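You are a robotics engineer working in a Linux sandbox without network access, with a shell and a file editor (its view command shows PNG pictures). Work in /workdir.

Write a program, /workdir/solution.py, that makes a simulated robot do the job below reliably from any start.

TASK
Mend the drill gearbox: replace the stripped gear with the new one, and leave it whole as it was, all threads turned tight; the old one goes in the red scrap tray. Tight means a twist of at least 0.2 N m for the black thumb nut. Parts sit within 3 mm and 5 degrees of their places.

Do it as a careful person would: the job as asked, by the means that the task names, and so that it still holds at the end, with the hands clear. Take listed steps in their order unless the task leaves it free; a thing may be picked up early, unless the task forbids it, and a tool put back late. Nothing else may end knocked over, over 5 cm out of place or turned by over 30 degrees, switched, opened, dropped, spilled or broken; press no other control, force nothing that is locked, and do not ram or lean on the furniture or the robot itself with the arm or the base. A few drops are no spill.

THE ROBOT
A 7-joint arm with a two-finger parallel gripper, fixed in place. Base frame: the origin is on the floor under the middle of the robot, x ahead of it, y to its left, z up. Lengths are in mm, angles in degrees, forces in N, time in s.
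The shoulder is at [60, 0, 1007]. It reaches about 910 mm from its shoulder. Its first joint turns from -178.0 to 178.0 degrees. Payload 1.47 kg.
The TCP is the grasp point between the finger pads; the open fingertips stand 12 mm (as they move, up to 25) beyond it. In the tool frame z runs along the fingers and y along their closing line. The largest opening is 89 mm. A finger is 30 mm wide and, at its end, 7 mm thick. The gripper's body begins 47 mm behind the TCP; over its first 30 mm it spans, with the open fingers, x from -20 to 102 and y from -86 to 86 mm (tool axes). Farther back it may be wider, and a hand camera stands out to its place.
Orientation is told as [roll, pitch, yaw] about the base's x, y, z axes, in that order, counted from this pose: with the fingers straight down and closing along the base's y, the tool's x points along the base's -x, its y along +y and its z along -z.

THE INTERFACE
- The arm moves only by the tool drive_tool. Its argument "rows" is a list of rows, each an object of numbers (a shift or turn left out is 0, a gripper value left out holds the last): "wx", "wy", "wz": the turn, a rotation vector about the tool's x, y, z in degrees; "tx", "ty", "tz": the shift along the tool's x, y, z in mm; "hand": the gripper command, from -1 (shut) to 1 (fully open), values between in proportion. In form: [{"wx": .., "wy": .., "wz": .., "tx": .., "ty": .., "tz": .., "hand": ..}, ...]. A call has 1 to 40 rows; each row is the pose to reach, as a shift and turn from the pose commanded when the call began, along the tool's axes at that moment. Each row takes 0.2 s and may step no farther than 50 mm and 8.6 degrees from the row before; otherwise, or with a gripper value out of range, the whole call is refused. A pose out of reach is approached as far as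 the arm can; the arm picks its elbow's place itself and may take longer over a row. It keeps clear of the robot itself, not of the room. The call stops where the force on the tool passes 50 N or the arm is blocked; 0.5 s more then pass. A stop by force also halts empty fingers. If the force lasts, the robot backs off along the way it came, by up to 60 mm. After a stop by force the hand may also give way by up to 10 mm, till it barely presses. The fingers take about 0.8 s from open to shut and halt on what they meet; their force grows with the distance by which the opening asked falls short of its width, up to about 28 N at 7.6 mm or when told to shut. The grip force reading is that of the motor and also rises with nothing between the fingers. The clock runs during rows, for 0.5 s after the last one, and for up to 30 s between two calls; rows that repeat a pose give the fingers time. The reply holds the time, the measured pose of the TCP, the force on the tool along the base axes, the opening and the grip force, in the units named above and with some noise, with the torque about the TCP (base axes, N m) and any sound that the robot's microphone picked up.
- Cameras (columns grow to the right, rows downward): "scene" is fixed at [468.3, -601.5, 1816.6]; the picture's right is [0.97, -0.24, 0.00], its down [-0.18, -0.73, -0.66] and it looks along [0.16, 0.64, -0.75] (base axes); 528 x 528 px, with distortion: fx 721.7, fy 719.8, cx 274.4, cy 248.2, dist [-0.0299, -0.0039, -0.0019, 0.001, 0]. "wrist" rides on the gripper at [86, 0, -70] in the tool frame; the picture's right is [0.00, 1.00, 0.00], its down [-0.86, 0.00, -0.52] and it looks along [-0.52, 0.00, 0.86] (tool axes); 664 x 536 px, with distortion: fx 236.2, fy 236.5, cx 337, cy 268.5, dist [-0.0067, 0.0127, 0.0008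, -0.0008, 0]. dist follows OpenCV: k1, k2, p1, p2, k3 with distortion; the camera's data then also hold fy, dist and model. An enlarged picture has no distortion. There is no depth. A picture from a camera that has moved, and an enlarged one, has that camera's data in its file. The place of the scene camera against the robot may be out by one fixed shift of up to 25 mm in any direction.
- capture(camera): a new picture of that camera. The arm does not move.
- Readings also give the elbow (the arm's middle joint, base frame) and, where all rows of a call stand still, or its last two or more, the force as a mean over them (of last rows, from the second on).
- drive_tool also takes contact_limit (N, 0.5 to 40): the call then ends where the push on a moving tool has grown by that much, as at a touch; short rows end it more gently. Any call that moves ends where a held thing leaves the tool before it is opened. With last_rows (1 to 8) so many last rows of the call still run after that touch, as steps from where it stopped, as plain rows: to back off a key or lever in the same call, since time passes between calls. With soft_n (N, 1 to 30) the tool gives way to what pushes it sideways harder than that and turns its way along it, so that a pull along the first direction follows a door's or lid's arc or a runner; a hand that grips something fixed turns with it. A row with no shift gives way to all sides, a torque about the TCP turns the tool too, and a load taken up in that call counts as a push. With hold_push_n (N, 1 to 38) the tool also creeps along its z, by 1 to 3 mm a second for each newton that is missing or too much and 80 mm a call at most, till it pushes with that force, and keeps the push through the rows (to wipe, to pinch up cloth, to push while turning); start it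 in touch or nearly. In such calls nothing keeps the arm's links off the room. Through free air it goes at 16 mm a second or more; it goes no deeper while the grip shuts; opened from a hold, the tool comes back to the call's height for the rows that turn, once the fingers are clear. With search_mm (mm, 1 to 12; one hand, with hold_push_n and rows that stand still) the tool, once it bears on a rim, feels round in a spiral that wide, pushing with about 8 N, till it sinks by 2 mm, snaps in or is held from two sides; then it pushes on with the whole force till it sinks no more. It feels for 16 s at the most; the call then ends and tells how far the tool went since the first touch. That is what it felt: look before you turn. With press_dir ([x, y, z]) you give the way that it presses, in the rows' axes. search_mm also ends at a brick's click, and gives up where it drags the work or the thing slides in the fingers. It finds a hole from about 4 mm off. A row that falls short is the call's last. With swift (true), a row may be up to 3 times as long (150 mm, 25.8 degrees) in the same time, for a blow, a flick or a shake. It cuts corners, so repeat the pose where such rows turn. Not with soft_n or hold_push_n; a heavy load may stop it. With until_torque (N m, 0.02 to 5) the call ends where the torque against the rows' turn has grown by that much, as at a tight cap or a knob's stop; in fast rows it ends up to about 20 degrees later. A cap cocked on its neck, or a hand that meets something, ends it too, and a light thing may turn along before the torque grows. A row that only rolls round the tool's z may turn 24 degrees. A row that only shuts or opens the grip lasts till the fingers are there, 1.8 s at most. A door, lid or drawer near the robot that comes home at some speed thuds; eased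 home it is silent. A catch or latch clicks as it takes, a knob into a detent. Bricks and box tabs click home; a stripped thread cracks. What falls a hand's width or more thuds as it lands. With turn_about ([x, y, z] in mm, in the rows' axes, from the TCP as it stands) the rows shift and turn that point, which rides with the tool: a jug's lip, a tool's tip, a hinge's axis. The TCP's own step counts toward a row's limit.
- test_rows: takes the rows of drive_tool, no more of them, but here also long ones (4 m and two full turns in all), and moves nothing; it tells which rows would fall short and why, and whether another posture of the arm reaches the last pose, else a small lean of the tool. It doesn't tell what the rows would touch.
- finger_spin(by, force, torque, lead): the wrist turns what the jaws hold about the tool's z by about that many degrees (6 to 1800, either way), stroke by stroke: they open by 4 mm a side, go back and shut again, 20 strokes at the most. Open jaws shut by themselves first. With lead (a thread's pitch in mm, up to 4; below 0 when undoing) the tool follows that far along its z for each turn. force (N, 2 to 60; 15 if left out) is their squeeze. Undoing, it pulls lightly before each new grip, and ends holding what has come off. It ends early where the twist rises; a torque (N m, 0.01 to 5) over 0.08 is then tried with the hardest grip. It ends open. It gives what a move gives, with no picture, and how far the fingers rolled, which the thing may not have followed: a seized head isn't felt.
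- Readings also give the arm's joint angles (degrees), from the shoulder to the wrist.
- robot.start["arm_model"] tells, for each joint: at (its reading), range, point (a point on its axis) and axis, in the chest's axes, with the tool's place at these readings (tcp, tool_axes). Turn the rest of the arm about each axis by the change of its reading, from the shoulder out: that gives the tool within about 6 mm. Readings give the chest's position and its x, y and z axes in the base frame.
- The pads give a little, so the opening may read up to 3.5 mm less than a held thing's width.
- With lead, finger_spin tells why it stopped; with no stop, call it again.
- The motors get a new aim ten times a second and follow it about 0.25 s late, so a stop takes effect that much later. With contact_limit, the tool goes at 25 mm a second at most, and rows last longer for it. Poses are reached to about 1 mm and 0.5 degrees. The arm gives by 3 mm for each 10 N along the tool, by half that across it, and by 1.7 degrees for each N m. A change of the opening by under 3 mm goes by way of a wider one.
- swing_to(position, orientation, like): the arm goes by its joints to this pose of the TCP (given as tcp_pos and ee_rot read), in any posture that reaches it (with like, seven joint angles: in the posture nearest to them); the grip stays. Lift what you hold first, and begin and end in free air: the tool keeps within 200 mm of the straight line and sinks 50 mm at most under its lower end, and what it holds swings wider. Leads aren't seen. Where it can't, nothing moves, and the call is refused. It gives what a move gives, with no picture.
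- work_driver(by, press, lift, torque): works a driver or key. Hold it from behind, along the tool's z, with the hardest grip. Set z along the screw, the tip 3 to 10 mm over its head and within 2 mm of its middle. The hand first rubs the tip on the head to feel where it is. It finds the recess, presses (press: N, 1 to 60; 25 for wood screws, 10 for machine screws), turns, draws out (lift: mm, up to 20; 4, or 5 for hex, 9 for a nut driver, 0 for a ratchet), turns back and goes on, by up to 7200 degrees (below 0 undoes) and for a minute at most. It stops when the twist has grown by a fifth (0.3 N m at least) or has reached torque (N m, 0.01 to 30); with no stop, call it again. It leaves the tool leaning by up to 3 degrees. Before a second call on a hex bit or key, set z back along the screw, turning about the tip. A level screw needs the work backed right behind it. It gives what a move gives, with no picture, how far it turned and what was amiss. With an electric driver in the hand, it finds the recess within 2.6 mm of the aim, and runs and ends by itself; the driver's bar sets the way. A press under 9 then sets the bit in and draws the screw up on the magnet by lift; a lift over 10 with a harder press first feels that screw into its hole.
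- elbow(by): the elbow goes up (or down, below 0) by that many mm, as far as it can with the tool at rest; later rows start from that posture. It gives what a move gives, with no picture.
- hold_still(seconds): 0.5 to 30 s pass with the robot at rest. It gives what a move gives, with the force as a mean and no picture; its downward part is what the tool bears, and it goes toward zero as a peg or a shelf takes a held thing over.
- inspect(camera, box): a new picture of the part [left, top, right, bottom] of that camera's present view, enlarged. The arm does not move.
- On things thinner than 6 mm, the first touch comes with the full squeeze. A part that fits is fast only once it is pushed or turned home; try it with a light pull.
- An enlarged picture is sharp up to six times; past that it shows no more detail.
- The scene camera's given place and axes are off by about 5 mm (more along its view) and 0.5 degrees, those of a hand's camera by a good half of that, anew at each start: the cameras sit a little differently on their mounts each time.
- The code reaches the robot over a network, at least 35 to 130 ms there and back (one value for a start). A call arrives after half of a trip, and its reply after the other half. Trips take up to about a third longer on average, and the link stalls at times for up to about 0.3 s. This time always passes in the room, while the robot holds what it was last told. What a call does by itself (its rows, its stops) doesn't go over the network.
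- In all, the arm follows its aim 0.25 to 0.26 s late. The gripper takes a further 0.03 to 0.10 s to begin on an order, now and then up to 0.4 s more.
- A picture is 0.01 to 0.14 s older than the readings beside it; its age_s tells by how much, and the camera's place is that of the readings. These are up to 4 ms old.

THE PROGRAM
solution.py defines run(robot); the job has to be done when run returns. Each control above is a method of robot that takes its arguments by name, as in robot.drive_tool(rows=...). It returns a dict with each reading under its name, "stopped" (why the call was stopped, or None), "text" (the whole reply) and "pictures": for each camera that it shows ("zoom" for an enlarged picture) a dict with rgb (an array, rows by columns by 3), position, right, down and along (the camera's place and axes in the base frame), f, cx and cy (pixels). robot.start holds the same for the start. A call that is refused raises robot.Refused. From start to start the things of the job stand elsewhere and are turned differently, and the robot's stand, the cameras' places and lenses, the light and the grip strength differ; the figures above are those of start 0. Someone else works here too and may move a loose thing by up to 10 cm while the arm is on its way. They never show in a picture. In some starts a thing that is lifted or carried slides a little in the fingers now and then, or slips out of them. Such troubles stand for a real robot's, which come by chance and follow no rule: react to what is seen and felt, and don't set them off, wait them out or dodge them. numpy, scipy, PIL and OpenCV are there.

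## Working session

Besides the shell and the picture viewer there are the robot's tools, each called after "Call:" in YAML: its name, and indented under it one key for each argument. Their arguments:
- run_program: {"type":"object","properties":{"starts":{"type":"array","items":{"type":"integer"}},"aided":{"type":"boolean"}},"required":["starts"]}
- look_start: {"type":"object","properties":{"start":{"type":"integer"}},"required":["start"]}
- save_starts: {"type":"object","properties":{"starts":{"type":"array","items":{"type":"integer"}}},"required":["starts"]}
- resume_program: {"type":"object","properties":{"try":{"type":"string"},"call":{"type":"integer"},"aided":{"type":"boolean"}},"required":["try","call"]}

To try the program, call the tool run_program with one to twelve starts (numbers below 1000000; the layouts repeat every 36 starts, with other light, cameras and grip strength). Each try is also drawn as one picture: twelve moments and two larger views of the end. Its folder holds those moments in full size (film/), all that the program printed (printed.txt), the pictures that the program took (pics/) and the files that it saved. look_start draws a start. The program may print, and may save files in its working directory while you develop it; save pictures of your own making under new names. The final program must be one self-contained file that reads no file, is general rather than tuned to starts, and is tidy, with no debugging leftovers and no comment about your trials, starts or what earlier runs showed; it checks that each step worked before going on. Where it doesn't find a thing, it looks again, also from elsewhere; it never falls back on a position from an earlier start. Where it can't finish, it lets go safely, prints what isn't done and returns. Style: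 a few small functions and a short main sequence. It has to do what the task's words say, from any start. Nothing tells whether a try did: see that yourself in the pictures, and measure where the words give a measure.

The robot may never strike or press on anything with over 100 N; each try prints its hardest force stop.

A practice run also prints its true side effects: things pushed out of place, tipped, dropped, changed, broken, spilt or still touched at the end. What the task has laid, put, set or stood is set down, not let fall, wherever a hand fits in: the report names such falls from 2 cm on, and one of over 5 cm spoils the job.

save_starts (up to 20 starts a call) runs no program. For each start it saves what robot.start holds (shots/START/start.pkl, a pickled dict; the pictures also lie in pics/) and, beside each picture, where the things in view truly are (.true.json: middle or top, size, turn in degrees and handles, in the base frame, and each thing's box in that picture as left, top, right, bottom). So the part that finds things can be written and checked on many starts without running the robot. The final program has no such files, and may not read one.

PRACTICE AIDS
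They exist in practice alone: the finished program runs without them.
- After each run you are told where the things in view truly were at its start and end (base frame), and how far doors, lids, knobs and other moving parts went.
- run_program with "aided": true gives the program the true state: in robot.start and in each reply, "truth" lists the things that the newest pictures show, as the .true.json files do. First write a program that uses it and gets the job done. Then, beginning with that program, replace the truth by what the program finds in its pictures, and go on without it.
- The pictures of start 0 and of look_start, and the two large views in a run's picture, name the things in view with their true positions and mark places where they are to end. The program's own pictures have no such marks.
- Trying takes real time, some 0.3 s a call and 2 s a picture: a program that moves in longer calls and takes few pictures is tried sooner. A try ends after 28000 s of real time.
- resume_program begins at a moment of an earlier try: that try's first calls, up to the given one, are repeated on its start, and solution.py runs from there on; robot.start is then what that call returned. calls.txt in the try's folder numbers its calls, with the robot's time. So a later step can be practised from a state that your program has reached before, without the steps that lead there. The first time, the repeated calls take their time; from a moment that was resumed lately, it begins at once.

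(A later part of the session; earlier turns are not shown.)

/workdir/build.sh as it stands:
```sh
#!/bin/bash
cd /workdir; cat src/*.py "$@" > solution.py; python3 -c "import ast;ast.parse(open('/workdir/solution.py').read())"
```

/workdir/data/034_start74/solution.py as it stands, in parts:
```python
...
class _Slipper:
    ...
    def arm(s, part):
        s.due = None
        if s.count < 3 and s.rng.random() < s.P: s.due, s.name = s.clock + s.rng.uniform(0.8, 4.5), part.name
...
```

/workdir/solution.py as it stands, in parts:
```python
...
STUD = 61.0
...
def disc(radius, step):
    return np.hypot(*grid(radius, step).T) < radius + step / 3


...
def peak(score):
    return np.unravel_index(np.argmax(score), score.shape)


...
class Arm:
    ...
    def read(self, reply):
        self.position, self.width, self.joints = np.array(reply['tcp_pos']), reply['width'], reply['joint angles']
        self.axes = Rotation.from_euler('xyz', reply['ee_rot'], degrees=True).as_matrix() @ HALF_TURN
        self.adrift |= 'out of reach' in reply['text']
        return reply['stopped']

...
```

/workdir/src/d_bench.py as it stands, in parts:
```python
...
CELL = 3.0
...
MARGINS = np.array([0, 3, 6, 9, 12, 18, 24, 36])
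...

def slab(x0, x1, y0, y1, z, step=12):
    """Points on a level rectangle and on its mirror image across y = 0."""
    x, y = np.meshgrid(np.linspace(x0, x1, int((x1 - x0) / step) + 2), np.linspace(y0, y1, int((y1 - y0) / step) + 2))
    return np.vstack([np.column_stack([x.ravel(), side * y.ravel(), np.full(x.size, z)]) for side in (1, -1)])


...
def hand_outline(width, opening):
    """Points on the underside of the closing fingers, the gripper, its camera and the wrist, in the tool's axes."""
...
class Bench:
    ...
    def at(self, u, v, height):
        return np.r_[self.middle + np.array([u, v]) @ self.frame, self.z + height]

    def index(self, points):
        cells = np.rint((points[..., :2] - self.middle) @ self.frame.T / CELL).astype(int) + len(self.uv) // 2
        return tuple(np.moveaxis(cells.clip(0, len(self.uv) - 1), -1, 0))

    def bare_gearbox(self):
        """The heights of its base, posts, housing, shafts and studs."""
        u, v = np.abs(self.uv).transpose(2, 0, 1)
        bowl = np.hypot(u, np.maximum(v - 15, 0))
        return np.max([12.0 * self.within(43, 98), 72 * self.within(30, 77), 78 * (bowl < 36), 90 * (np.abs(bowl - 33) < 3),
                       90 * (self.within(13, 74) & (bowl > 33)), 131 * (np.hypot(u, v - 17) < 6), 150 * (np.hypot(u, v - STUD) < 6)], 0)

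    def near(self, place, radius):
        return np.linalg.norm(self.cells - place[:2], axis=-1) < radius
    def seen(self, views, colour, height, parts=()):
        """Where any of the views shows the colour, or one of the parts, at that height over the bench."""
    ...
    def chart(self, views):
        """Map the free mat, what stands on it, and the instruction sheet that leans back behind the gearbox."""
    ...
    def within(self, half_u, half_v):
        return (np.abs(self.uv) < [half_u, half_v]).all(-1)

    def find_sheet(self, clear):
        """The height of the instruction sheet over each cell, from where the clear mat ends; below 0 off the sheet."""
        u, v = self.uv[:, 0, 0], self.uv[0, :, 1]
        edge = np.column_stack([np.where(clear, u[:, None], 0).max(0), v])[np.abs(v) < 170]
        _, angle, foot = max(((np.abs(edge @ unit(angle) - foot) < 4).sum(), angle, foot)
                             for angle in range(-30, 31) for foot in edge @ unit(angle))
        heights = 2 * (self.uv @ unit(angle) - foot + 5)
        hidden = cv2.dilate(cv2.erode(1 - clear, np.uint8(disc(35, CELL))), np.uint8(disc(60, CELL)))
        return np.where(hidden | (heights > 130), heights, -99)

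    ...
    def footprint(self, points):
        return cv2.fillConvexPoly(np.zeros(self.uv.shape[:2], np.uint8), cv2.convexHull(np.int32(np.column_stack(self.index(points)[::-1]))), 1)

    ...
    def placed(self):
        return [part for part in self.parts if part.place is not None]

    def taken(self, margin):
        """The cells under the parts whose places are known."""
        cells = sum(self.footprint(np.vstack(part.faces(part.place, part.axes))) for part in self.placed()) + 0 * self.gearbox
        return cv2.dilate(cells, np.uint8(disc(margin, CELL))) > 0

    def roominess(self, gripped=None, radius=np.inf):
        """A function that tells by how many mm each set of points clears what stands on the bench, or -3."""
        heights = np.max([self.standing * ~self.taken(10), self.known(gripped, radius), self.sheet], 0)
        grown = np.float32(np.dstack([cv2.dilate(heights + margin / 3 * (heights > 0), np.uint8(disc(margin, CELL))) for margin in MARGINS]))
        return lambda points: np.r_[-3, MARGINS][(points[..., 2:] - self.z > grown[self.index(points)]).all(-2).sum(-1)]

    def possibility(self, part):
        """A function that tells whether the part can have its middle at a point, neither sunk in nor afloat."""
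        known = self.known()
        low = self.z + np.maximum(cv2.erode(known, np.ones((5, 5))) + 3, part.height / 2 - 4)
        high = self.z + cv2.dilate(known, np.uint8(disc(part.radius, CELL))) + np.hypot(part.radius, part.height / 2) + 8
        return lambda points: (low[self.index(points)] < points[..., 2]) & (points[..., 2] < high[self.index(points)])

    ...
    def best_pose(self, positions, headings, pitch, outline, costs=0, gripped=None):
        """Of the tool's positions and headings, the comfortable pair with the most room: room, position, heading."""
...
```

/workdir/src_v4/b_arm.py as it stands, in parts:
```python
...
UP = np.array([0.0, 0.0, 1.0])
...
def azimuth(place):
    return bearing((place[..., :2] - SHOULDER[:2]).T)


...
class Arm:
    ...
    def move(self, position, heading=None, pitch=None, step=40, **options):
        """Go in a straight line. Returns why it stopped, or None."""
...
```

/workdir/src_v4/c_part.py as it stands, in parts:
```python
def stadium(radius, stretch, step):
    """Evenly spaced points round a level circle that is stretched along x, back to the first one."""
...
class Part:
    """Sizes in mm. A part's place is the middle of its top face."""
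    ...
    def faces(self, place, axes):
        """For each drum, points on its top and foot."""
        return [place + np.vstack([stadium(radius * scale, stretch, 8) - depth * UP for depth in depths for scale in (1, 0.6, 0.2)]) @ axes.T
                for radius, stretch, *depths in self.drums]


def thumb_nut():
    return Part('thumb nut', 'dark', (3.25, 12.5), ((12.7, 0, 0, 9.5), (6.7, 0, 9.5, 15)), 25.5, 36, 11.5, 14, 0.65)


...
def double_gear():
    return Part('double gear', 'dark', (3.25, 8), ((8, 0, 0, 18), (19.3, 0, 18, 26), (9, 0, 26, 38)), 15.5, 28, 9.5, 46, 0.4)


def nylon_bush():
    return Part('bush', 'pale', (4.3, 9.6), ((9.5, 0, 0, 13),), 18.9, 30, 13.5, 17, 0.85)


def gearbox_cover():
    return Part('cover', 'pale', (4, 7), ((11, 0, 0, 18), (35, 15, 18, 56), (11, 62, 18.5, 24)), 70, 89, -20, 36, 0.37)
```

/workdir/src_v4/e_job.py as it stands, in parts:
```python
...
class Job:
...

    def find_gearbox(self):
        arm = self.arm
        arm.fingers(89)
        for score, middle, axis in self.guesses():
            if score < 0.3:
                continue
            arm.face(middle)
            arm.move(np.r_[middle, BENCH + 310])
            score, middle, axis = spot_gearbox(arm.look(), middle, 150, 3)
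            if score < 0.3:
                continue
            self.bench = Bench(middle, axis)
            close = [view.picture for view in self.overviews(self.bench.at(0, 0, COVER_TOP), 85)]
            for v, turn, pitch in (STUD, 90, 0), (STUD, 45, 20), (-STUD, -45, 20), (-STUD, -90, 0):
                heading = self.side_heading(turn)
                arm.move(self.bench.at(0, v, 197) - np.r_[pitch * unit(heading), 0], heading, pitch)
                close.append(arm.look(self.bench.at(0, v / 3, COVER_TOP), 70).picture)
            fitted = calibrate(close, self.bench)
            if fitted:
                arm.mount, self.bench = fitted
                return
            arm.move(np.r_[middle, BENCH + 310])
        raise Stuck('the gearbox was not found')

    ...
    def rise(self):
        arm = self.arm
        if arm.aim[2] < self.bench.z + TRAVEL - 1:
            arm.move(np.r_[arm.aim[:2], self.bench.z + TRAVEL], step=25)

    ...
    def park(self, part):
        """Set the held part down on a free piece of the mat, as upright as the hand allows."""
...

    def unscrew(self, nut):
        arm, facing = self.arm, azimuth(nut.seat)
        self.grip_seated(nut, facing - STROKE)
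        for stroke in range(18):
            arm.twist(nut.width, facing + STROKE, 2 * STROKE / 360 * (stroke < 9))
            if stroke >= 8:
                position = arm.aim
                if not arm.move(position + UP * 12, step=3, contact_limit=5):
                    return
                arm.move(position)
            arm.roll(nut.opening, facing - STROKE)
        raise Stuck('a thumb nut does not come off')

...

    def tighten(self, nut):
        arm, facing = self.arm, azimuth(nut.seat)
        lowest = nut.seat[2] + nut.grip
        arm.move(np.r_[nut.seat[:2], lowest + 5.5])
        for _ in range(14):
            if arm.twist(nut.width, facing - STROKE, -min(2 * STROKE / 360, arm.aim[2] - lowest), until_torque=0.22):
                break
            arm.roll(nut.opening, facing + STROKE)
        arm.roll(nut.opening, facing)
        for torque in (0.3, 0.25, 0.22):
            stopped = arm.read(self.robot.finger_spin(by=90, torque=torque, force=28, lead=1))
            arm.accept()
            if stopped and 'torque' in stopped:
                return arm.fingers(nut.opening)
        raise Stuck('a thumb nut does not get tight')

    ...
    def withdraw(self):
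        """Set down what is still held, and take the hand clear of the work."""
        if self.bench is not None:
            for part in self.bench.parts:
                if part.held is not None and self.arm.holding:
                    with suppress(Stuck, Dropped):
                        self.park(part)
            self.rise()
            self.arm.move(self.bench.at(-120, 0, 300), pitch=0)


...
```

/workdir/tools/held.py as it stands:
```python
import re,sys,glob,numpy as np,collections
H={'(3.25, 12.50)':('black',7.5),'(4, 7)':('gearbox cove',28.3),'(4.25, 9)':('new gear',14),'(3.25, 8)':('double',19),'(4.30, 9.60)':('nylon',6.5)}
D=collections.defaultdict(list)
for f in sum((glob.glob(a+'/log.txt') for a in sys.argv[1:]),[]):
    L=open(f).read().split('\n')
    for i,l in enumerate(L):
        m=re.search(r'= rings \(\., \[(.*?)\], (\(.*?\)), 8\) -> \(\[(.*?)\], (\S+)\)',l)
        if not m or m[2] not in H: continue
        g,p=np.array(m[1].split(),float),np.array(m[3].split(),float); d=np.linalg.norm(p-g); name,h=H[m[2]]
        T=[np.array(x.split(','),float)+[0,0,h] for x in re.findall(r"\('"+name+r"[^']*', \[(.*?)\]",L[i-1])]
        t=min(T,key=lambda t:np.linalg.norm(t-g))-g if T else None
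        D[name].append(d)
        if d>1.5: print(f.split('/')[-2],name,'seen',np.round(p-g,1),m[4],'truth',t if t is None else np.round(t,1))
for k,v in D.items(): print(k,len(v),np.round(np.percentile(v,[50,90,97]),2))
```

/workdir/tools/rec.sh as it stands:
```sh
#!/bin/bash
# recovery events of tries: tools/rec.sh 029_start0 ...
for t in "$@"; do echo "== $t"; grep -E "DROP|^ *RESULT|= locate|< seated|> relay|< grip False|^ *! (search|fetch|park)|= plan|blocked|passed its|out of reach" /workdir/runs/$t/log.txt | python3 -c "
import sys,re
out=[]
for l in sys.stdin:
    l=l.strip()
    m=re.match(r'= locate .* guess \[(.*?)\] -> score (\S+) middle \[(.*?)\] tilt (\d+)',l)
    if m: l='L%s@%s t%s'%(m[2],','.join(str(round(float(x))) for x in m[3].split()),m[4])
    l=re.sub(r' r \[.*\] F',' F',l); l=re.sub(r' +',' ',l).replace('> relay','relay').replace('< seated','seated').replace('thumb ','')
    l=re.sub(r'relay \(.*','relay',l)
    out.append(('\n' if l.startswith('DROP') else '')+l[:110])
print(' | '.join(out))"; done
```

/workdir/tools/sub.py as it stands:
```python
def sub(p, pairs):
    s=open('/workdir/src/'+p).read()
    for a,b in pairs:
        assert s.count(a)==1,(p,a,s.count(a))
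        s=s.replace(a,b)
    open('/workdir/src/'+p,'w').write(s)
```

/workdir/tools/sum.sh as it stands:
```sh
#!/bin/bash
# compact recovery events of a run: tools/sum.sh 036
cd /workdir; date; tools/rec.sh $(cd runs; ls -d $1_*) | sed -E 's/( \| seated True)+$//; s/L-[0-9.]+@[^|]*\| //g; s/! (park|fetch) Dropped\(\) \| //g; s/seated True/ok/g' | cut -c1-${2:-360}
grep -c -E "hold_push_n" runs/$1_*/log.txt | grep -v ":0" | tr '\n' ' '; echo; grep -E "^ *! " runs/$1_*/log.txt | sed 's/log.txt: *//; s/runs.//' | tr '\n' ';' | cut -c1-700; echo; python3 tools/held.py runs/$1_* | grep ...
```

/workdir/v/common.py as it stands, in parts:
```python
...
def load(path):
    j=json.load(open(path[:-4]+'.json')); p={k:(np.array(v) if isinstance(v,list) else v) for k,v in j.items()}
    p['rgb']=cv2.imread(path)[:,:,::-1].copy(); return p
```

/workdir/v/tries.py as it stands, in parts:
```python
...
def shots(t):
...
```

```bash
cd /workdir; tools/sum.sh 044; cat runs/044_*/printed.txt | head; grep -h "torque\b" runs/044_*/log.txt | grep finge | sed -E "s/.*(\{[^}]*\}).* Tz ([-0-9.]+) .*\] (.*)/\1 \3/" | cut -c1-120 | sort | uniq -c | sort -rn | head
```

```text
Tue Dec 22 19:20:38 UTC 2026
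== 044_start145
L0.78@854,97,754 t1 | seated False | L0.89@601,206,746 t1 | relay | seated False | L0.50@653,292,756 t131 | L0.17@707,123,842 t122 | L0.10@711,155,839 t125 | L0.21@714,110,823 t154 | relay | L0.77@582,239,752 t4
== 044_start146
L0.76@670,58,753 t1
== 044_start147
L0.75@732,17,754 t2
== 044_start148
L0.76@640,-121,754 t1
== 044_start149
L0.77@637,7,754 t2 | ok | < grip False | L0.33@695,121,759 t3 | L-0.24@725,-54,782 t45
== 044_start150
L0.79@496,461,753 t3 | ok | ok | ok | ok | ok | seated False | L0.54@350,614,746 t177 | L0.00@415,538,872 t159 | relay | L0.36@332,355,753 t88 | L0.08@416,526,878 t15 | relay | L0.43@277,343,747 t9 | L0.07@416,526,878 t14 | L-1.00@415,481,868 t0
== 044_start152
L0.76@450,-9,754 t2
== 044_start153
L0.78@628,153,754 t3 | L0.77@626,102,754 t2
== 044_start154
L0.80@644,-193,753 t2
== 044_start155
L0.75@588,-1,753 t1 | ok | ok | ok | L0.39@667,-52,768 t1
== 044_start156
L0.77@722,-46,754 t3
== 044_start188
L0.76@450,-9,753 t2 | seated False | L0.61@550,-44,748 t27 | relay
runs/044_start145/log.txt:1 runs/044_start146/log.txt:1 runs/044_start148/log.txt:2 runs/044_start150/log.txt:1 runs/044_start154/log.txt:1 
044_start145/! lower Dropped();044_start145/! park Dropped();044_start145/! lower Dropped();044_start145/! park Dropped();044_start145/! relay Dropped();044_start145/! fetch Dropped();044_start150/! insert Dropped();044_start188/! lower Dropped();044_start188/! park Dropped();

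044_start145 gearbox cove seen [-0.2  4.5  0. ] 0.87 truth [ 0.  -0.3 -2.4]
044_start147 gearbox cove seen [0.4 6.1 0. ] 0.75 truth [-0.4  0.6 -3.3]
044_start150 black seen [ 3.6 -0.8  0. ] 0.62 truth [-0.2  0.   3.8]
044_start154 gearbox cove seen [ 0.3 -4.3  0. ] 0.88 truth [-0.1 -0.4 -2.6]
      7 {'by': 90, 'torque': 0.3, 'force': 28, 'lead': 1} the twist at the wrist rose to the torque asked for fingers rolled: 11
      4 {'by': 90, 'torque': 0.3, 'force': 28, 'lead': 1} the twist at the wrist rose to the torque asked for fingers rolled: 1.
      3 {'by': 90, 'torque': 0.3, 'force': 28, 'lead': 1}  fingers rolled: 90.0 strokes: 2
      3 {'by': 90, 'torque': 0.25, 'force': 28, 'lead': 1} the twist at the wrist rose to the torque asked for fingers rolled: 2
      2 {'by': 90, 'torque': 0.3, 'force': 28, 'lead': 1} the twist at the wrist rose to the torque asked for fingers rolled: 21
      1 {'by': 90, 'torque': 0.3, 'force': 28, 'lead': 1} the twist at the wrist rose to the torque asked for fingers rolled: 8.
      1 {'by': 90, 'torque': 0.3, 'force': 28, 'lead': 1} the twist at the wrist rose to the torque asked for fingers rolled: 34
      1 {'by': 90, 'torque': 0.3, 'force': 28, 'lead': 1} the twist at the wrist rose to the torque asked for fingers rolled: 32
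      1 {'by': 90, 'torque': 0.3, 'force': 28, 'lead': 1} the twist at the wrist rose to the torque asked for fingers rolled: 31
      1 {'by': 90, 'torque': 0.3, 'force': 28, 'lead': 1} the twist at the wrist rose to the torque asked for fingers rolled: 29
```

```bash
cd /workdir; for r in 036 037 043 044; do grep -H "finge 0" runs/${r}_*/log.txt | sed -E "s/runs\/([0-9a-z_]+).*'torque': ([0-9.]+).*\] (the twist)?.*/\2 \3/" | sort | uniq -c | tr '\n' ';'; echo; done; python3 - <<'E'
import pickle,glob,numpy as np
for d in sorted(glob.glob('/workdir/runs/044_*')):
    C=pickle.load(open(d+'/calls.pkl','rb')); out=[]
    for i,(n,k,r) in enumerate(C):
        if n=='drive_tool' and 'until_torque' in k and r['stopped']:
            j=i
            while 'until_torque' in C[j-2][1]: j-=2
            out.append(((i-j)//2+1, r['wrist_torque'][2], r['grasp_force'], r['tcp_pos'][2]))
    F=max(np.linalg.norm(r['ft_force']) for n,k,r in C if 'ft_force' in r)
    print(d[-8:],out,'maxF %.0f'%F)
E
```

```text
      1 0.22 ;      1 0.25 ;      2 0.25 the twist;      3 0.3 ;     20 0.3 the twist;
     20 0.3 the twist;
     22 0.3 the twist;
      1 0.22 the twist;      1 0.25 ;      3 0.25 the twist;      4 0.3 ;     20 0.3 the twist;
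start145 [(10, -0.12, 28.1, 894.2), (10, -0.11, 28.2, 893.9)] maxF 7
start146 [(10, -0.04, 28.2, 894.5), (10, -0.01, 27.9, 894.1)] maxF 7
start147 [(10, -0.15, 28.2, 893.6), (9, -0.03, 28.1, 893.4)] maxF 7
start148 [(10, -0.16, 22.0, 893.8), (9, -0.12, 22.9, 893.5)] maxF 7
start149 [(10, -0.14, 26.0, 894.3), (9, -0.15, 25.8, 893.7)] maxF 7
start150 [(10, -0.19, 22.0, 893.4), (10, -0.16, 21.6, 893.3)] maxF 6
start152 [(10, -0.08, 28.1, 894.3), (9, -0.07, 27.8, 893.6)] maxF 6
start153 [(10, -0.13, 20.4, 893.4), (9, -0.08, 21.3, 893.7)] maxF 4
start154 [(10, -0.17, 28.1, 893.6), (10, -0.07, 27.9, 893.5)] maxF 5
start155 [(10, -0.11, 28.0, 893.7), (10, -0.07, 28.2, 894.6)] maxF 5
start156 [(10, -0.16, 27.4, 893.7), (10, -0.06, 27.5, 893.7)] maxF 6
start188 [(10, -0.04, 28.0, 893.4), (10, -0.15, 27.4, 893.3)] maxF 6
```

View /workdir/runs/044_start150/film.png

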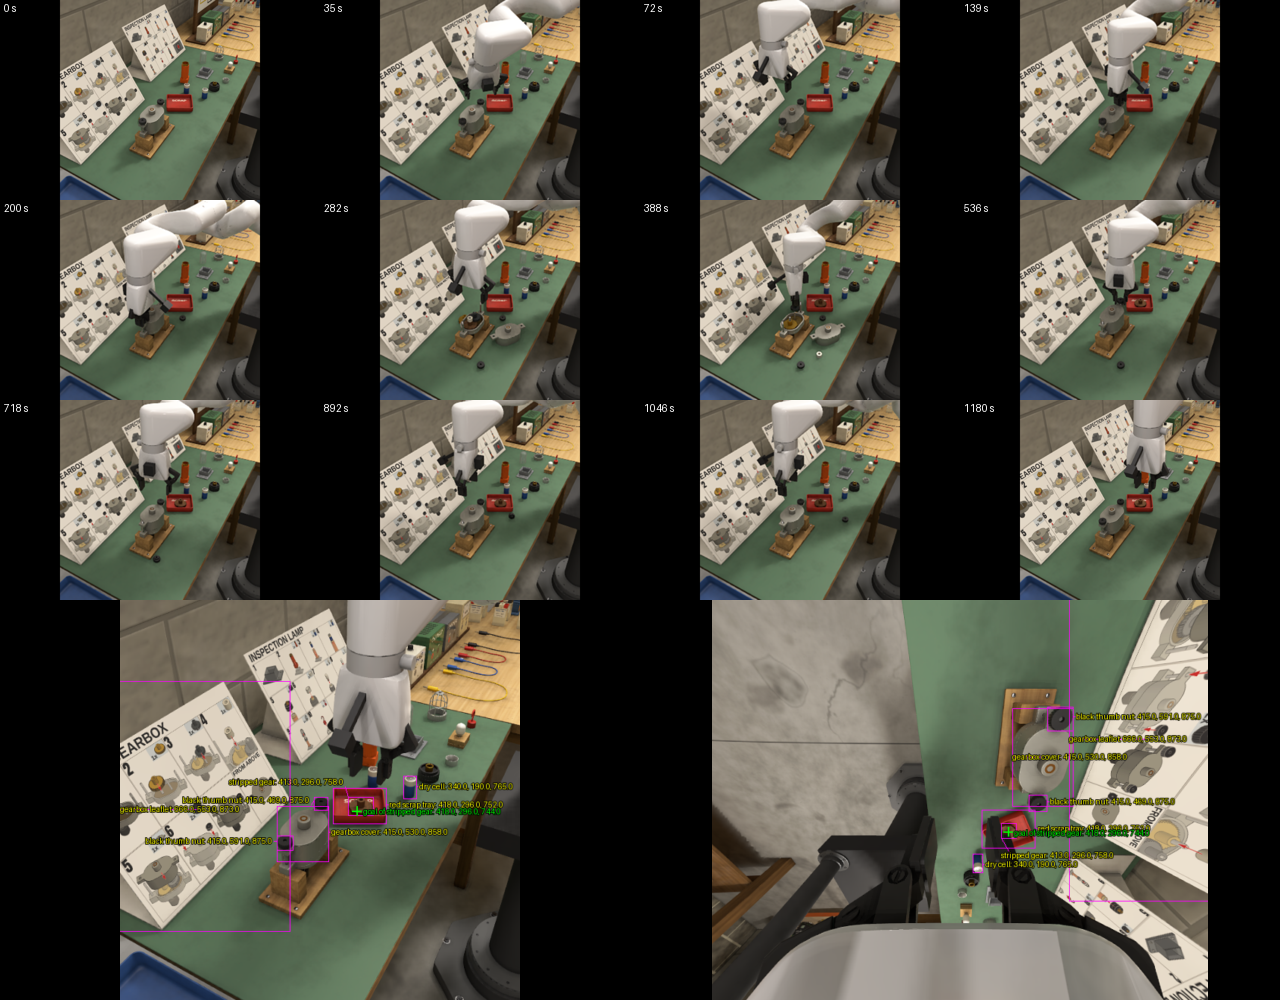

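```bash
cd /workdir; grep -l "'torque': 0.25" runs/0*/log.txt | tr '\n' ' '; python3 - <<'E'
import pickle,glob,numpy as np
for d in sorted(glob.glob('/workdir/runs/0[34]*')):
    try: C=pickle.load(open(d+'/calls.pkl','rb'))
    except Exception: continue
    g=[r['grasp_force'] for n,k,r in C if n=='drive_tool' and 'until_torque' in k]
    s=[(i+1,k['torque'],'T' if r['stopped'] else '-',r['text'].split('fingers rolled:')[1].split()[0]) for i,(n,k,r) in enumerate(C) if n=='finger_spin']
    if g and (np.median(g)<23 or len(s)>2): print(d[14:],'grip %.1f'%np.median(g),s)
E
```

```text
runs/025_start15/log.txt runs/026_start18/log.txt runs/026_start40/log.txt runs/035_start48/log.txt runs/036_start11/log.txt runs/036_start18/log.txt runs/036_start83/log.txt runs/044_start147/log.txt runs/044_start148/log.txt runs/044_start153/log.txt 030_start12 grip 22.9 [(377, 0.3, 'T', '47.0')]
035_start48 grip 20.9 [(348, 0.3, 'T', '32.0'), (394, 0.3, '-', '90.0'), (395, 0.25, 'T', '1.0')]
036_start11 grip 21.9 [(316, 0.3, 'T', '21.0'), (362, 0.3, '-', '90.0'), (363, 0.25, 'T', '22.0')]
036_start12 grip 22.9 [(340, 0.3, 'T', '1.0'), (388, 0.3, 'T', '7.0')]
036_start18 grip 27.8 [(404, 0.3, '-', '90.0'), (405, 0.25, '-', '90.0'), (406, 0.22, '-', '90.0')]
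036_start79 grip 22.8 [(365, 0.3, 'T', '2.0'), (413, 0.3, 'T', '47.0')]
036_start83 grip 22.8 [(346, 0.3, 'T', '2.0'), (396, 0.3, '-', '90.0'), (397, 0.25, 'T', '1.0')]
043_start111 grip 20.0 [(362, 0.3, 'T', '11.0'), (408, 0.3, 'T', '1.0')]
044_start147 grip 28.0 [(316, 0.3, 'T', '8.0'), (362, 0.3, '-', '90.0'), (363, 0.25, 'T', '2.0')]
044_start148 grip 22.0 [(322, 0.3, '-', '90.0'), (323, 0.25, 'T', '2.0'), (371, 0.3, '-', '90.0'), (372, 0.25, '-', '90.0'), (373, 0.22, 'T', '2.0')]
044_start150 grip 22.0 [(345, 0.3, 'T', '11.0'), (624, 0.3, 'T', '21.0')]
044_start153 grip 20.7 [(353, 0.3, 'T', '11.0'), (399, 0.3, '-', '90.0'), (400, 0.25, 'T', '21.0')]
```

```bash
cd /workdir; grep -l crack runs/*/log.txt | head -3; python3 - <<'E'
import pickle
C=pickle.load(open('/workdir/runs/044_start148/calls.pkl','rb'))
for n in (369,370,371,372,373):
    nm,k,r=C[n-1]; print(n,nm,{a:b for a,b in k.items() if a!='rows'}); print('   ',' | '.join(l for l in r['text'].split('\n') if not l.startswith(('chest','elbow','joint','ft_f')))[:420])
print([x for x in C[372][2] if x not in ('text',)])
E
```

```text
369 drive_tool {'until_torque': 0.22}
    clock: 691.2 | tcp_pos: [615.1, 141.2, 893.5] | ee_rot: [0.0, -0.3, 82.0] | wrist_torque: [0.03, -0.02, -0.12] | width: 25.2 | grasp_force: 22.9 | stopped in row 11: the torque grew by the amount asked; the commanded pose is now the measured one
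370 drive_tool {}
    clock: 693.2 | tcp_pos: [614.2, 140.8, 893.6] | ee_rot: [-0.2, 0.0, -165.3] | wrist_torque: [0.01, 0.0, 0.02] | width: 36.1 | grasp_force: 0.1
371 finger_spin {'by': 90, 'torque': 0.3, 'force': 28, 'lead': 1}
    clock: 702.4 | tcp_pos: [614.7, 141.3, 893.3] | ee_rot: [-0.1, -0.1, 104.5] | mean force: [0.04, 0.03, -0.24] | wrist_torque: [-0.03, 0.02, 0.01] | width: 39.0 | grasp_force: 0.0 | fingers rolled: 90.0 | strokes: 2
372 finger_spin {'by': 90, 'torque': 0.25, 'force': 28, 'lead': 1}
    clock: 719.1 | tcp_pos: [614.7, 141.1, 893.4] | ee_rot: [0.2, -0.2, 13.3] | mean force: [0.19, -0.1, -0.03] | wrist_torque: [0.03, 0.01, 0.05] | width: 38.5 | grasp_force: 0.0 | fingers rolled: 90.0 | strokes: 3
373 finger_spin {'by': 90, 'torque': 0.22, 'force': 28, 'lead': 1}
    clock: 737.4 | tcp_pos: [614.7, 141.0, 893.6] | ee_rot: [0.1, -0.4, 71.4] | mean force: [-0.2, 0.19, 0.17] | wrist_torque: [-0.01, 0.03, 0.02] | width: 38.5 | grasp_force: 0.1 | fingers rolled: 2.0 | strokes: 2 | stopped: the twist at the wrist rose to the torque asked for
['stopped', 'clock', 'tcp_pos', 'ee_rot', 'ft_force', 'mean force', 'wrist_torque', 'width', 'grasp_force', 'joint angles', 'elbow', 'chest position', 'chest axes', 'fingers rolled', 'strokes', 'truth', 'pictures']
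```

```bash
cd /workdir; python3 - <<'E'
exec(open('/workdir/tools/sub.py').read())
sub('e_job.py',[("for torque in (0.3, 0.25, 0.22):","for torque in (0.3, 0.25, 0.22, 0.2):")])
E
./build.sh; awk 'length($0)>124 {print FILENAME":"FNR": "length($0)": "$0}' src/*.py; python3 - <<'E'
import ast,re,collections
s=open('/workdir/solution.py').read(); t=ast.parse(s)
names=[n.name for n in ast.walk(t) if isinstance(n,(ast.FunctionDef,ast.ClassDef))]+[x.id for n in t.body if isinstance(n,ast.Assign) for x in n.targets]+[a.asname or a.name for n in t.body if isinstance(n,(ast.Import,ast.ImportFrom)) for a in n.names]
print('unused:',[n for n in names if len(re.findall(r'\b'+n+r'\b',s))<2])
print(sorted(((n.end_lineno-n.lineno+1,n.name) for n in ast.walk(t) if isinstance(n,ast.FunctionDef)),reverse=True)[:8])
E
```

```text
src/b_arm.py:106: 136:         return [dict(zip(('tx', 'ty', 'tz', 'wx', 'wy', 'wz'), row)) for row in np.c_[(poses[:, :3] - self.aim) @ axes, turns].tolist()]
src/c_part.py:52: 141:         return [place + np.vstack([stadium(radius * scale, stretch, 8) - depth * UP for depth in depths for scale in (1, 0.6, 0.2)]) @ axes.T
src/c_part.py:65: 125:     return Part('double gear', 'dark', (3.25, 8), ((8, 0, 0, 18), (19.3, 0, 18, 26), (9, 0, 26, 38)), 15.5, 28, 9.5, 46, 0.4)
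src/c_pose.py:16: 128:         loops = [stadium(radius, stretch, 2 * step) - depth * UP for radius, stretch, *depths in part.drums for depth in depths]
src/c_pose.py:19: 143:         self.core = np.vstack([stadium(0.75 * radius, stretch, 5 * step) - (top + foot) / 2 * UP for radius, stretch, top, foot in part.drums])
src/c_pose.py:43: 154:         weights = np.vstack([np.c_[edges.real, edges.imag, 0 * abs(run), -0.2 * abs(run)], np.full((len(self.core), 4), [0, 0, 0.3 / len(self.core), 0])])
src/d_bench.py:30: 127:     return np.vstack([slab(-15, 15, width / 2, y, z, 7) for y, z in fingers] + [slab(x0, x1, 0, y, z) for x0, x1, y, z in body]
src/d_bench.py:57: 136:                        90 * (self.within(13, 74) & (bowl > 33)), 131 * (np.hypot(u, v - 17) < 6), 150 * (np.hypot(u, v - STUD) < 6)], 0)
src/d_bench.py:76: 134:         clear = np.array([cv2.morphologyEx(self.seen(views, 'mat', height, parked if height else ()), cv2.MORPH_OPEN, np.ones((3, 3)))
src/d_bench.py:116: 144:         return cv2.fillConvexPoly(np.zeros(self.uv.shape[:2], np.uint8), cv2.convexHull(np.int32(np.column_stack(self.index(points)[::-1]))), 1)
src/d_bench.py:134: 126:         cells = sum(self.footprint(np.vstack(part.faces(part.place, part.axes))) for part in self.placed()) + 0 * self.gearbox
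src/d_bench.py:140: 141:         grown = np.float32(np.dstack([cv2.dilate(heights + margin / 3 * (heights > 0), np.uint8(disc(margin, CELL))) for margin in MARGINS]))
src/d_bench.py:171: 131:         k, n = peak(np.minimum(rooms, 24) + 0.01 * rooms - 60 * (rooms < 3) - costs - 0.002 * turns - (40 + 0.2 * turns) * awkward)
src/e_job.py:9: 128:         self.nuts, self.cover, self.bush, self.double = [thumb_nut(), thumb_nut()], gearbox_cover(), nylon_bush(), double_gear()
src/e_job.py:178: 130:         return self.bench.best_pose(position[None], azimuth(position) + turns, 0, hand_outline(part.width, part.opening), 0, part)
src/e_job.py:401: 126:     steps = [job.find_gearbox, job.find_new_gear, job.open_gearbox, job.scrap_stripped_gear, job.fit_gears, job.close_gearbox]
unused: ['__post_init__']
[(23, 'find_gearbox'), (21, 'calibrate'), (20, 'plan_grips'), (19, 'spot_gearbox'), (19, 'search'), (19, 'insert'), (18, 'move'), (17, 'rough_poses')]
```

```bash
cd /workdir; python3 - <<'E'
exec(open('/workdir/tools/sub.py').read())
sub('b_arm.py',[
("""        return [dict(zip(('tx', 'ty', 'tz', 'wx', 'wy', 'wz'), row)) for row in np.c_[(poses[:, :3] - self.aim) @ axes, turns].tolist()]
""","""        shifts = (poses[:, :3] - self.aim) @ axes
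        return [dict(zip(('tx', 'ty', 'tz', 'wx', 'wy', 'wz'), row)) for row in np.c_[shifts, turns].tolist()]
""")])
sub('c_part.py',[
("""        return [place + np.vstack([stadium(radius * scale, stretch, 8) - depth * UP for depth in depths for scale in (1, 0.6, 0.2)]) @ axes.T
""","""        return [place + np.vstack([stadium(radius * scale, stretch, 8) - depth * UP
                                   for depth in depths for scale in (1, 0.6, 0.2)]) @ axes.T
"""),
("""    return Part('double gear', 'dark', (3.25, 8), ((8, 0, 0, 18), (19.3, 0, 18, 26), (9, 0, 26, 38)), 15.5, 28, 9.5, 46, 0.4)
""","""    drums = (8, 0, 0, 18), (19.3, 0, 18, 26), (9, 0, 26, 38)
    return Part('double gear', 'dark', (3.25, 8), drums, 15.5, 28, 9.5, 46, 0.4)
"""),
("""    return Part('cover', 'pale', (4, 7), ((11, 0, 0, 18), (35, 15, 18, 56), (11, 62, 18.5, 24)), 70, 89, -20, 36, 0.37)
""","""    drums = (11, 0, 0, 18), (35, 15, 18, 56), (11, 62, 18.5, 24)
    return Part('cover', 'pale', (4, 7), drums, 70, 89, -20, 36, 0.37)
""")])
sub('c_pose.py',[
("""        loops = [stadium(radius, stretch, 2 * step) - depth * UP for radius, stretch, *depths in part.drums for depth in depths]
""","""        loops = [stadium(radius, stretch, 2 * step) - depth * UP
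                 for radius, stretch, *depths in part.drums for depth in depths]
"""),
("""        self.core = np.vstack([stadium(0.75 * radius, stretch, 5 * step) - (top + foot) / 2 * UP for radius, stretch, top, foot in part.drums])
""","""        self.core = np.vstack([stadium(0.75 * radius, stretch, 5 * step) - (top + foot) / 2 * UP
                               for radius, stretch, top, foot in part.drums])
"""),
("""        weights = np.vstack([np.c_[edges.real, edges.imag, 0 * abs(run), -0.2 * abs(run)], np.full((len(self.core), 4), [0, 0, 0.3 / len(self.core), 0])])
""","""        weights = np.vstack([np.c_[edges.real, edges.imag, 0 * abs(run), -0.2 * abs(run)],
                             np.full((len(self.core), 4), [0, 0, 0.3 / len(self.core), 0])])
""")])
sub('d_bench.py',[
("""    return np.vstack([slab(-15, 15, width / 2, y, z, 7) for y, z in fingers] + [slab(x0, x1, 0, y, z) for x0, x1, y, z in body]
""","""    return np.vstack([slab(-15, 15, width / 2, y, z, 7) for y, z in fingers]
                     + [slab(x0, x1, 0, y, z) for x0, x1, y, z in body]
"""),
("""        return np.max([12.0 * self.within(43, 98), 72 * self.within(30, 77), 78 * (bowl < 36), 90 * (np.abs(bowl - 33) < 3),
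                       90 * (self.within(13, 74) & (bowl > 33)), 131 * (np.hypot(u, v - 17) < 6), 150 * (np.hypot(u, v - STUD) < 6)], 0)
""","""        return np.max([12.0 * self.within(43, 98), 72 * self.within(30, 77),
                       78 * (bowl < 36), 90 * (np.abs(bowl - 33) < 3), 90 * (self.within(13, 74) & (bowl > 33)),
                       131 * (np.hypot(u, v - 17) < 6), 150 * (np.hypot(u, v - STUD) < 6)], 0)
"""),
("""        clear = np.array([cv2.morphologyEx(self.seen(views, 'mat', height, parked if height else ()), cv2.MORPH_OPEN, np.ones((3, 3)))
                          for height in range(0, 110, 10)])
""","""        layers = [self.seen(views, 'mat', height, parked if height else ()) for height in range(0, 110, 10)]
        clear = np.array([cv2.morphologyEx(layer, cv2.MORPH_OPEN, np.ones((3, 3))) for layer in layers])
"""),
("""        return cv2.fillConvexPoly(np.zeros(self.uv.shape[:2], np.uint8), cv2.convexHull(np.int32(np.column_stack(self.index(points)[::-1]))), 1)
""","""        hull = cv2.convexHull(np.int32(np.column_stack(self.index(points)[::-1])))
        return cv2.fillConvexPoly(np.zeros(self.uv.shape[:2], np.uint8), hull, 1)
"""),
("""        cells = sum(self.footprint(np.vstack(part.faces(part.place, part.axes))) for part in self.placed()) + 0 * self.gearbox
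        return cv2.dilate(cells, np.uint8(disc(margin, CELL))) > 0
""","""        prints = [self.footprint(np.vstack(part.faces(part.place, part.axes))) for part in self.placed()]
        return grow(sum(prints, np.zeros_like(self.gearbox)), margin) > 0
"""),
("""        grown = np.float32(np.dstack([cv2.dilate(heights + margin / 3 * (heights > 0), np.uint8(disc(margin, CELL))) for margin in MARGINS]))
""","""        grown = np.float32(np.dstack([grow(heights + margin / 3 * (heights > 0), margin) for margin in MARGINS]))
"""),
("""        high = self.z + cv2.dilate(known, np.uint8(disc(part.radius, CELL))) + np.hypot(part.radius, part.height / 2) + 8
""","""        high = self.z + grow(known, part.radius) + np.hypot(part.radius, part.height / 2) + 8
"""),
("""        hidden = cv2.dilate(cv2.erode(1 - clear, np.uint8(disc(35, CELL))), np.uint8(disc(60, CELL)))
""","""        hidden = grow(1 - grow(clear, 35), 60)
"""),
("""def slab(x0""","""def grow(cells, margin):
    return cv2.dilate(cells, np.uint8(disc(margin, CELL)))


def slab(x0"""),
("""        k, n = peak(np.minimum(rooms, 24) + 0.01 * rooms - 60 * (rooms < 3) - costs - 0.002 * turns - (40 + 0.2 * turns) * awkward)
""","""        merits = np.minimum(rooms, 24) + 0.01 * rooms - 60 * (rooms < 3) - costs
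        k, n = peak(merits - 0.002 * turns - (40 + 0.2 * turns) * awkward)
""")])
sub('e_job.py',[
("""        self.nuts, self.cover, self.bush, self.double = [thumb_nut(), thumb_nut()], gearbox_cover(), nylon_bush(), double_gear()
""","""        self.nuts, self.cover = [thumb_nut(), thumb_nut()], gearbox_cover()
        self.bush, self.double = nylon_bush(), double_gear()
"""),
("""        return self.bench.best_pose(position[None], azimuth(position) + turns, 0, hand_outline(part.width, part.opening), 0, part)
""","""        hand = hand_outline(part.width, part.opening)
        return self.bench.best_pose(position[None], azimuth(position) + turns, 0, hand, gripped=part)
"""),
("""    steps = [job.find_gearbox, job.find_new_gear, job.open_gearbox, job.scrap_stripped_gear, job.fit_gears, job.close_gearbox]
""","""    steps = [job.find_gearbox, job.find_new_gear, job.open_gearbox,
             job.scrap_stripped_gear, job.fit_gears, job.close_gearbox]
"""),
("""        if self.bench is not None:
            for part in self.bench.parts:
                if part.held is not None and self.arm.holding:
                    with suppress(Stuck, Dropped):
                        self.park(part)
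            self.rise()
            self.arm.move(self.bench.at(-120, 0, 300), pitch=0)
""","""        if self.bench is None:
            return
        for part in self.bench.parts:
            if part.held is not None and self.arm.holding:
                with suppress(Stuck, Dropped, self.robot.Refused):
                    self.park(part)
        with suppress(Dropped, self.robot.Refused):
            self.rise()
            self.arm.move(self.bench.at(-120, 0, 300), pitch=0)
"""),
("""    def find_gearbox(self):
        arm""","""    def find_gearbox(self):
        \"\"\"Find the gearbox, then measure it and the camera's mount from close by.\"\"\"
        arm"""),
("""    def unscrew(self, nut):
""","""    def unscrew(self, nut):
        \"\"\"Turn the nut off stroke by stroke, till a light pull lifts it.\"\"\"
"""),
("""    def tighten(self, nut):
""","""    def tighten(self, nut):
        \"\"\"Run the nut down till it bears, then twist it as hard as the pads hold, to 0.2 N m at least.\"\"\"
"""),
])
E
./build.sh; awk 'length($0)>124 {print FILENAME":"FNR": "length($0)}' src/*.py; wc -l solution.py
python3 - <<'E'
# the old and the new chart must agree
import numpy as np,glob,pickle,cv2
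exec(open('/workdir/v/tries.py').read())
S,n=shots('044_start150'); views=[S[k][0] for k in sorted(S)[8:11]]
out=[]
for d in ('src_v4','src'):
    G={}
    for f in sorted(glob.glob(f'/workdir/{d}/[a-d]*.py')): exec(open(f).read(),G)
    b=G['Bench'](np.array(n[6:8]),n[8]+90,n[9]); p=G['gearbox_cover'](); p.place=p.seat=b.at(0,0,145.8); p.axes=np.eye(3); b.parts=[p]
    b.chart([G['View'](v.picture,np.array(n[:6])) for v in views])
    pts=np.random.default_rng(0).uniform([300,300,740],[600,700,900],(500,3,3))
    out.append((b.sheet,b.standing,b.taken(10),b.roominess()(pts),b.possibility(p)(pts),np.vstack(p.faces(p.place,p.axes)),G['hand_outline'](20,30),b.gearbox)); b.parts=[]; print(b.taken(3).sum(), b.tray)
print([int((np.asarray(a)!=np.asarray(b)).sum()) for a,b in zip(*out)])
E
```

```text
1185 solution.py
0 [419.55 293.66]
0 [419.55 293.66]
[0, 3, 0, 0, 0, 0, 0, 0]
```

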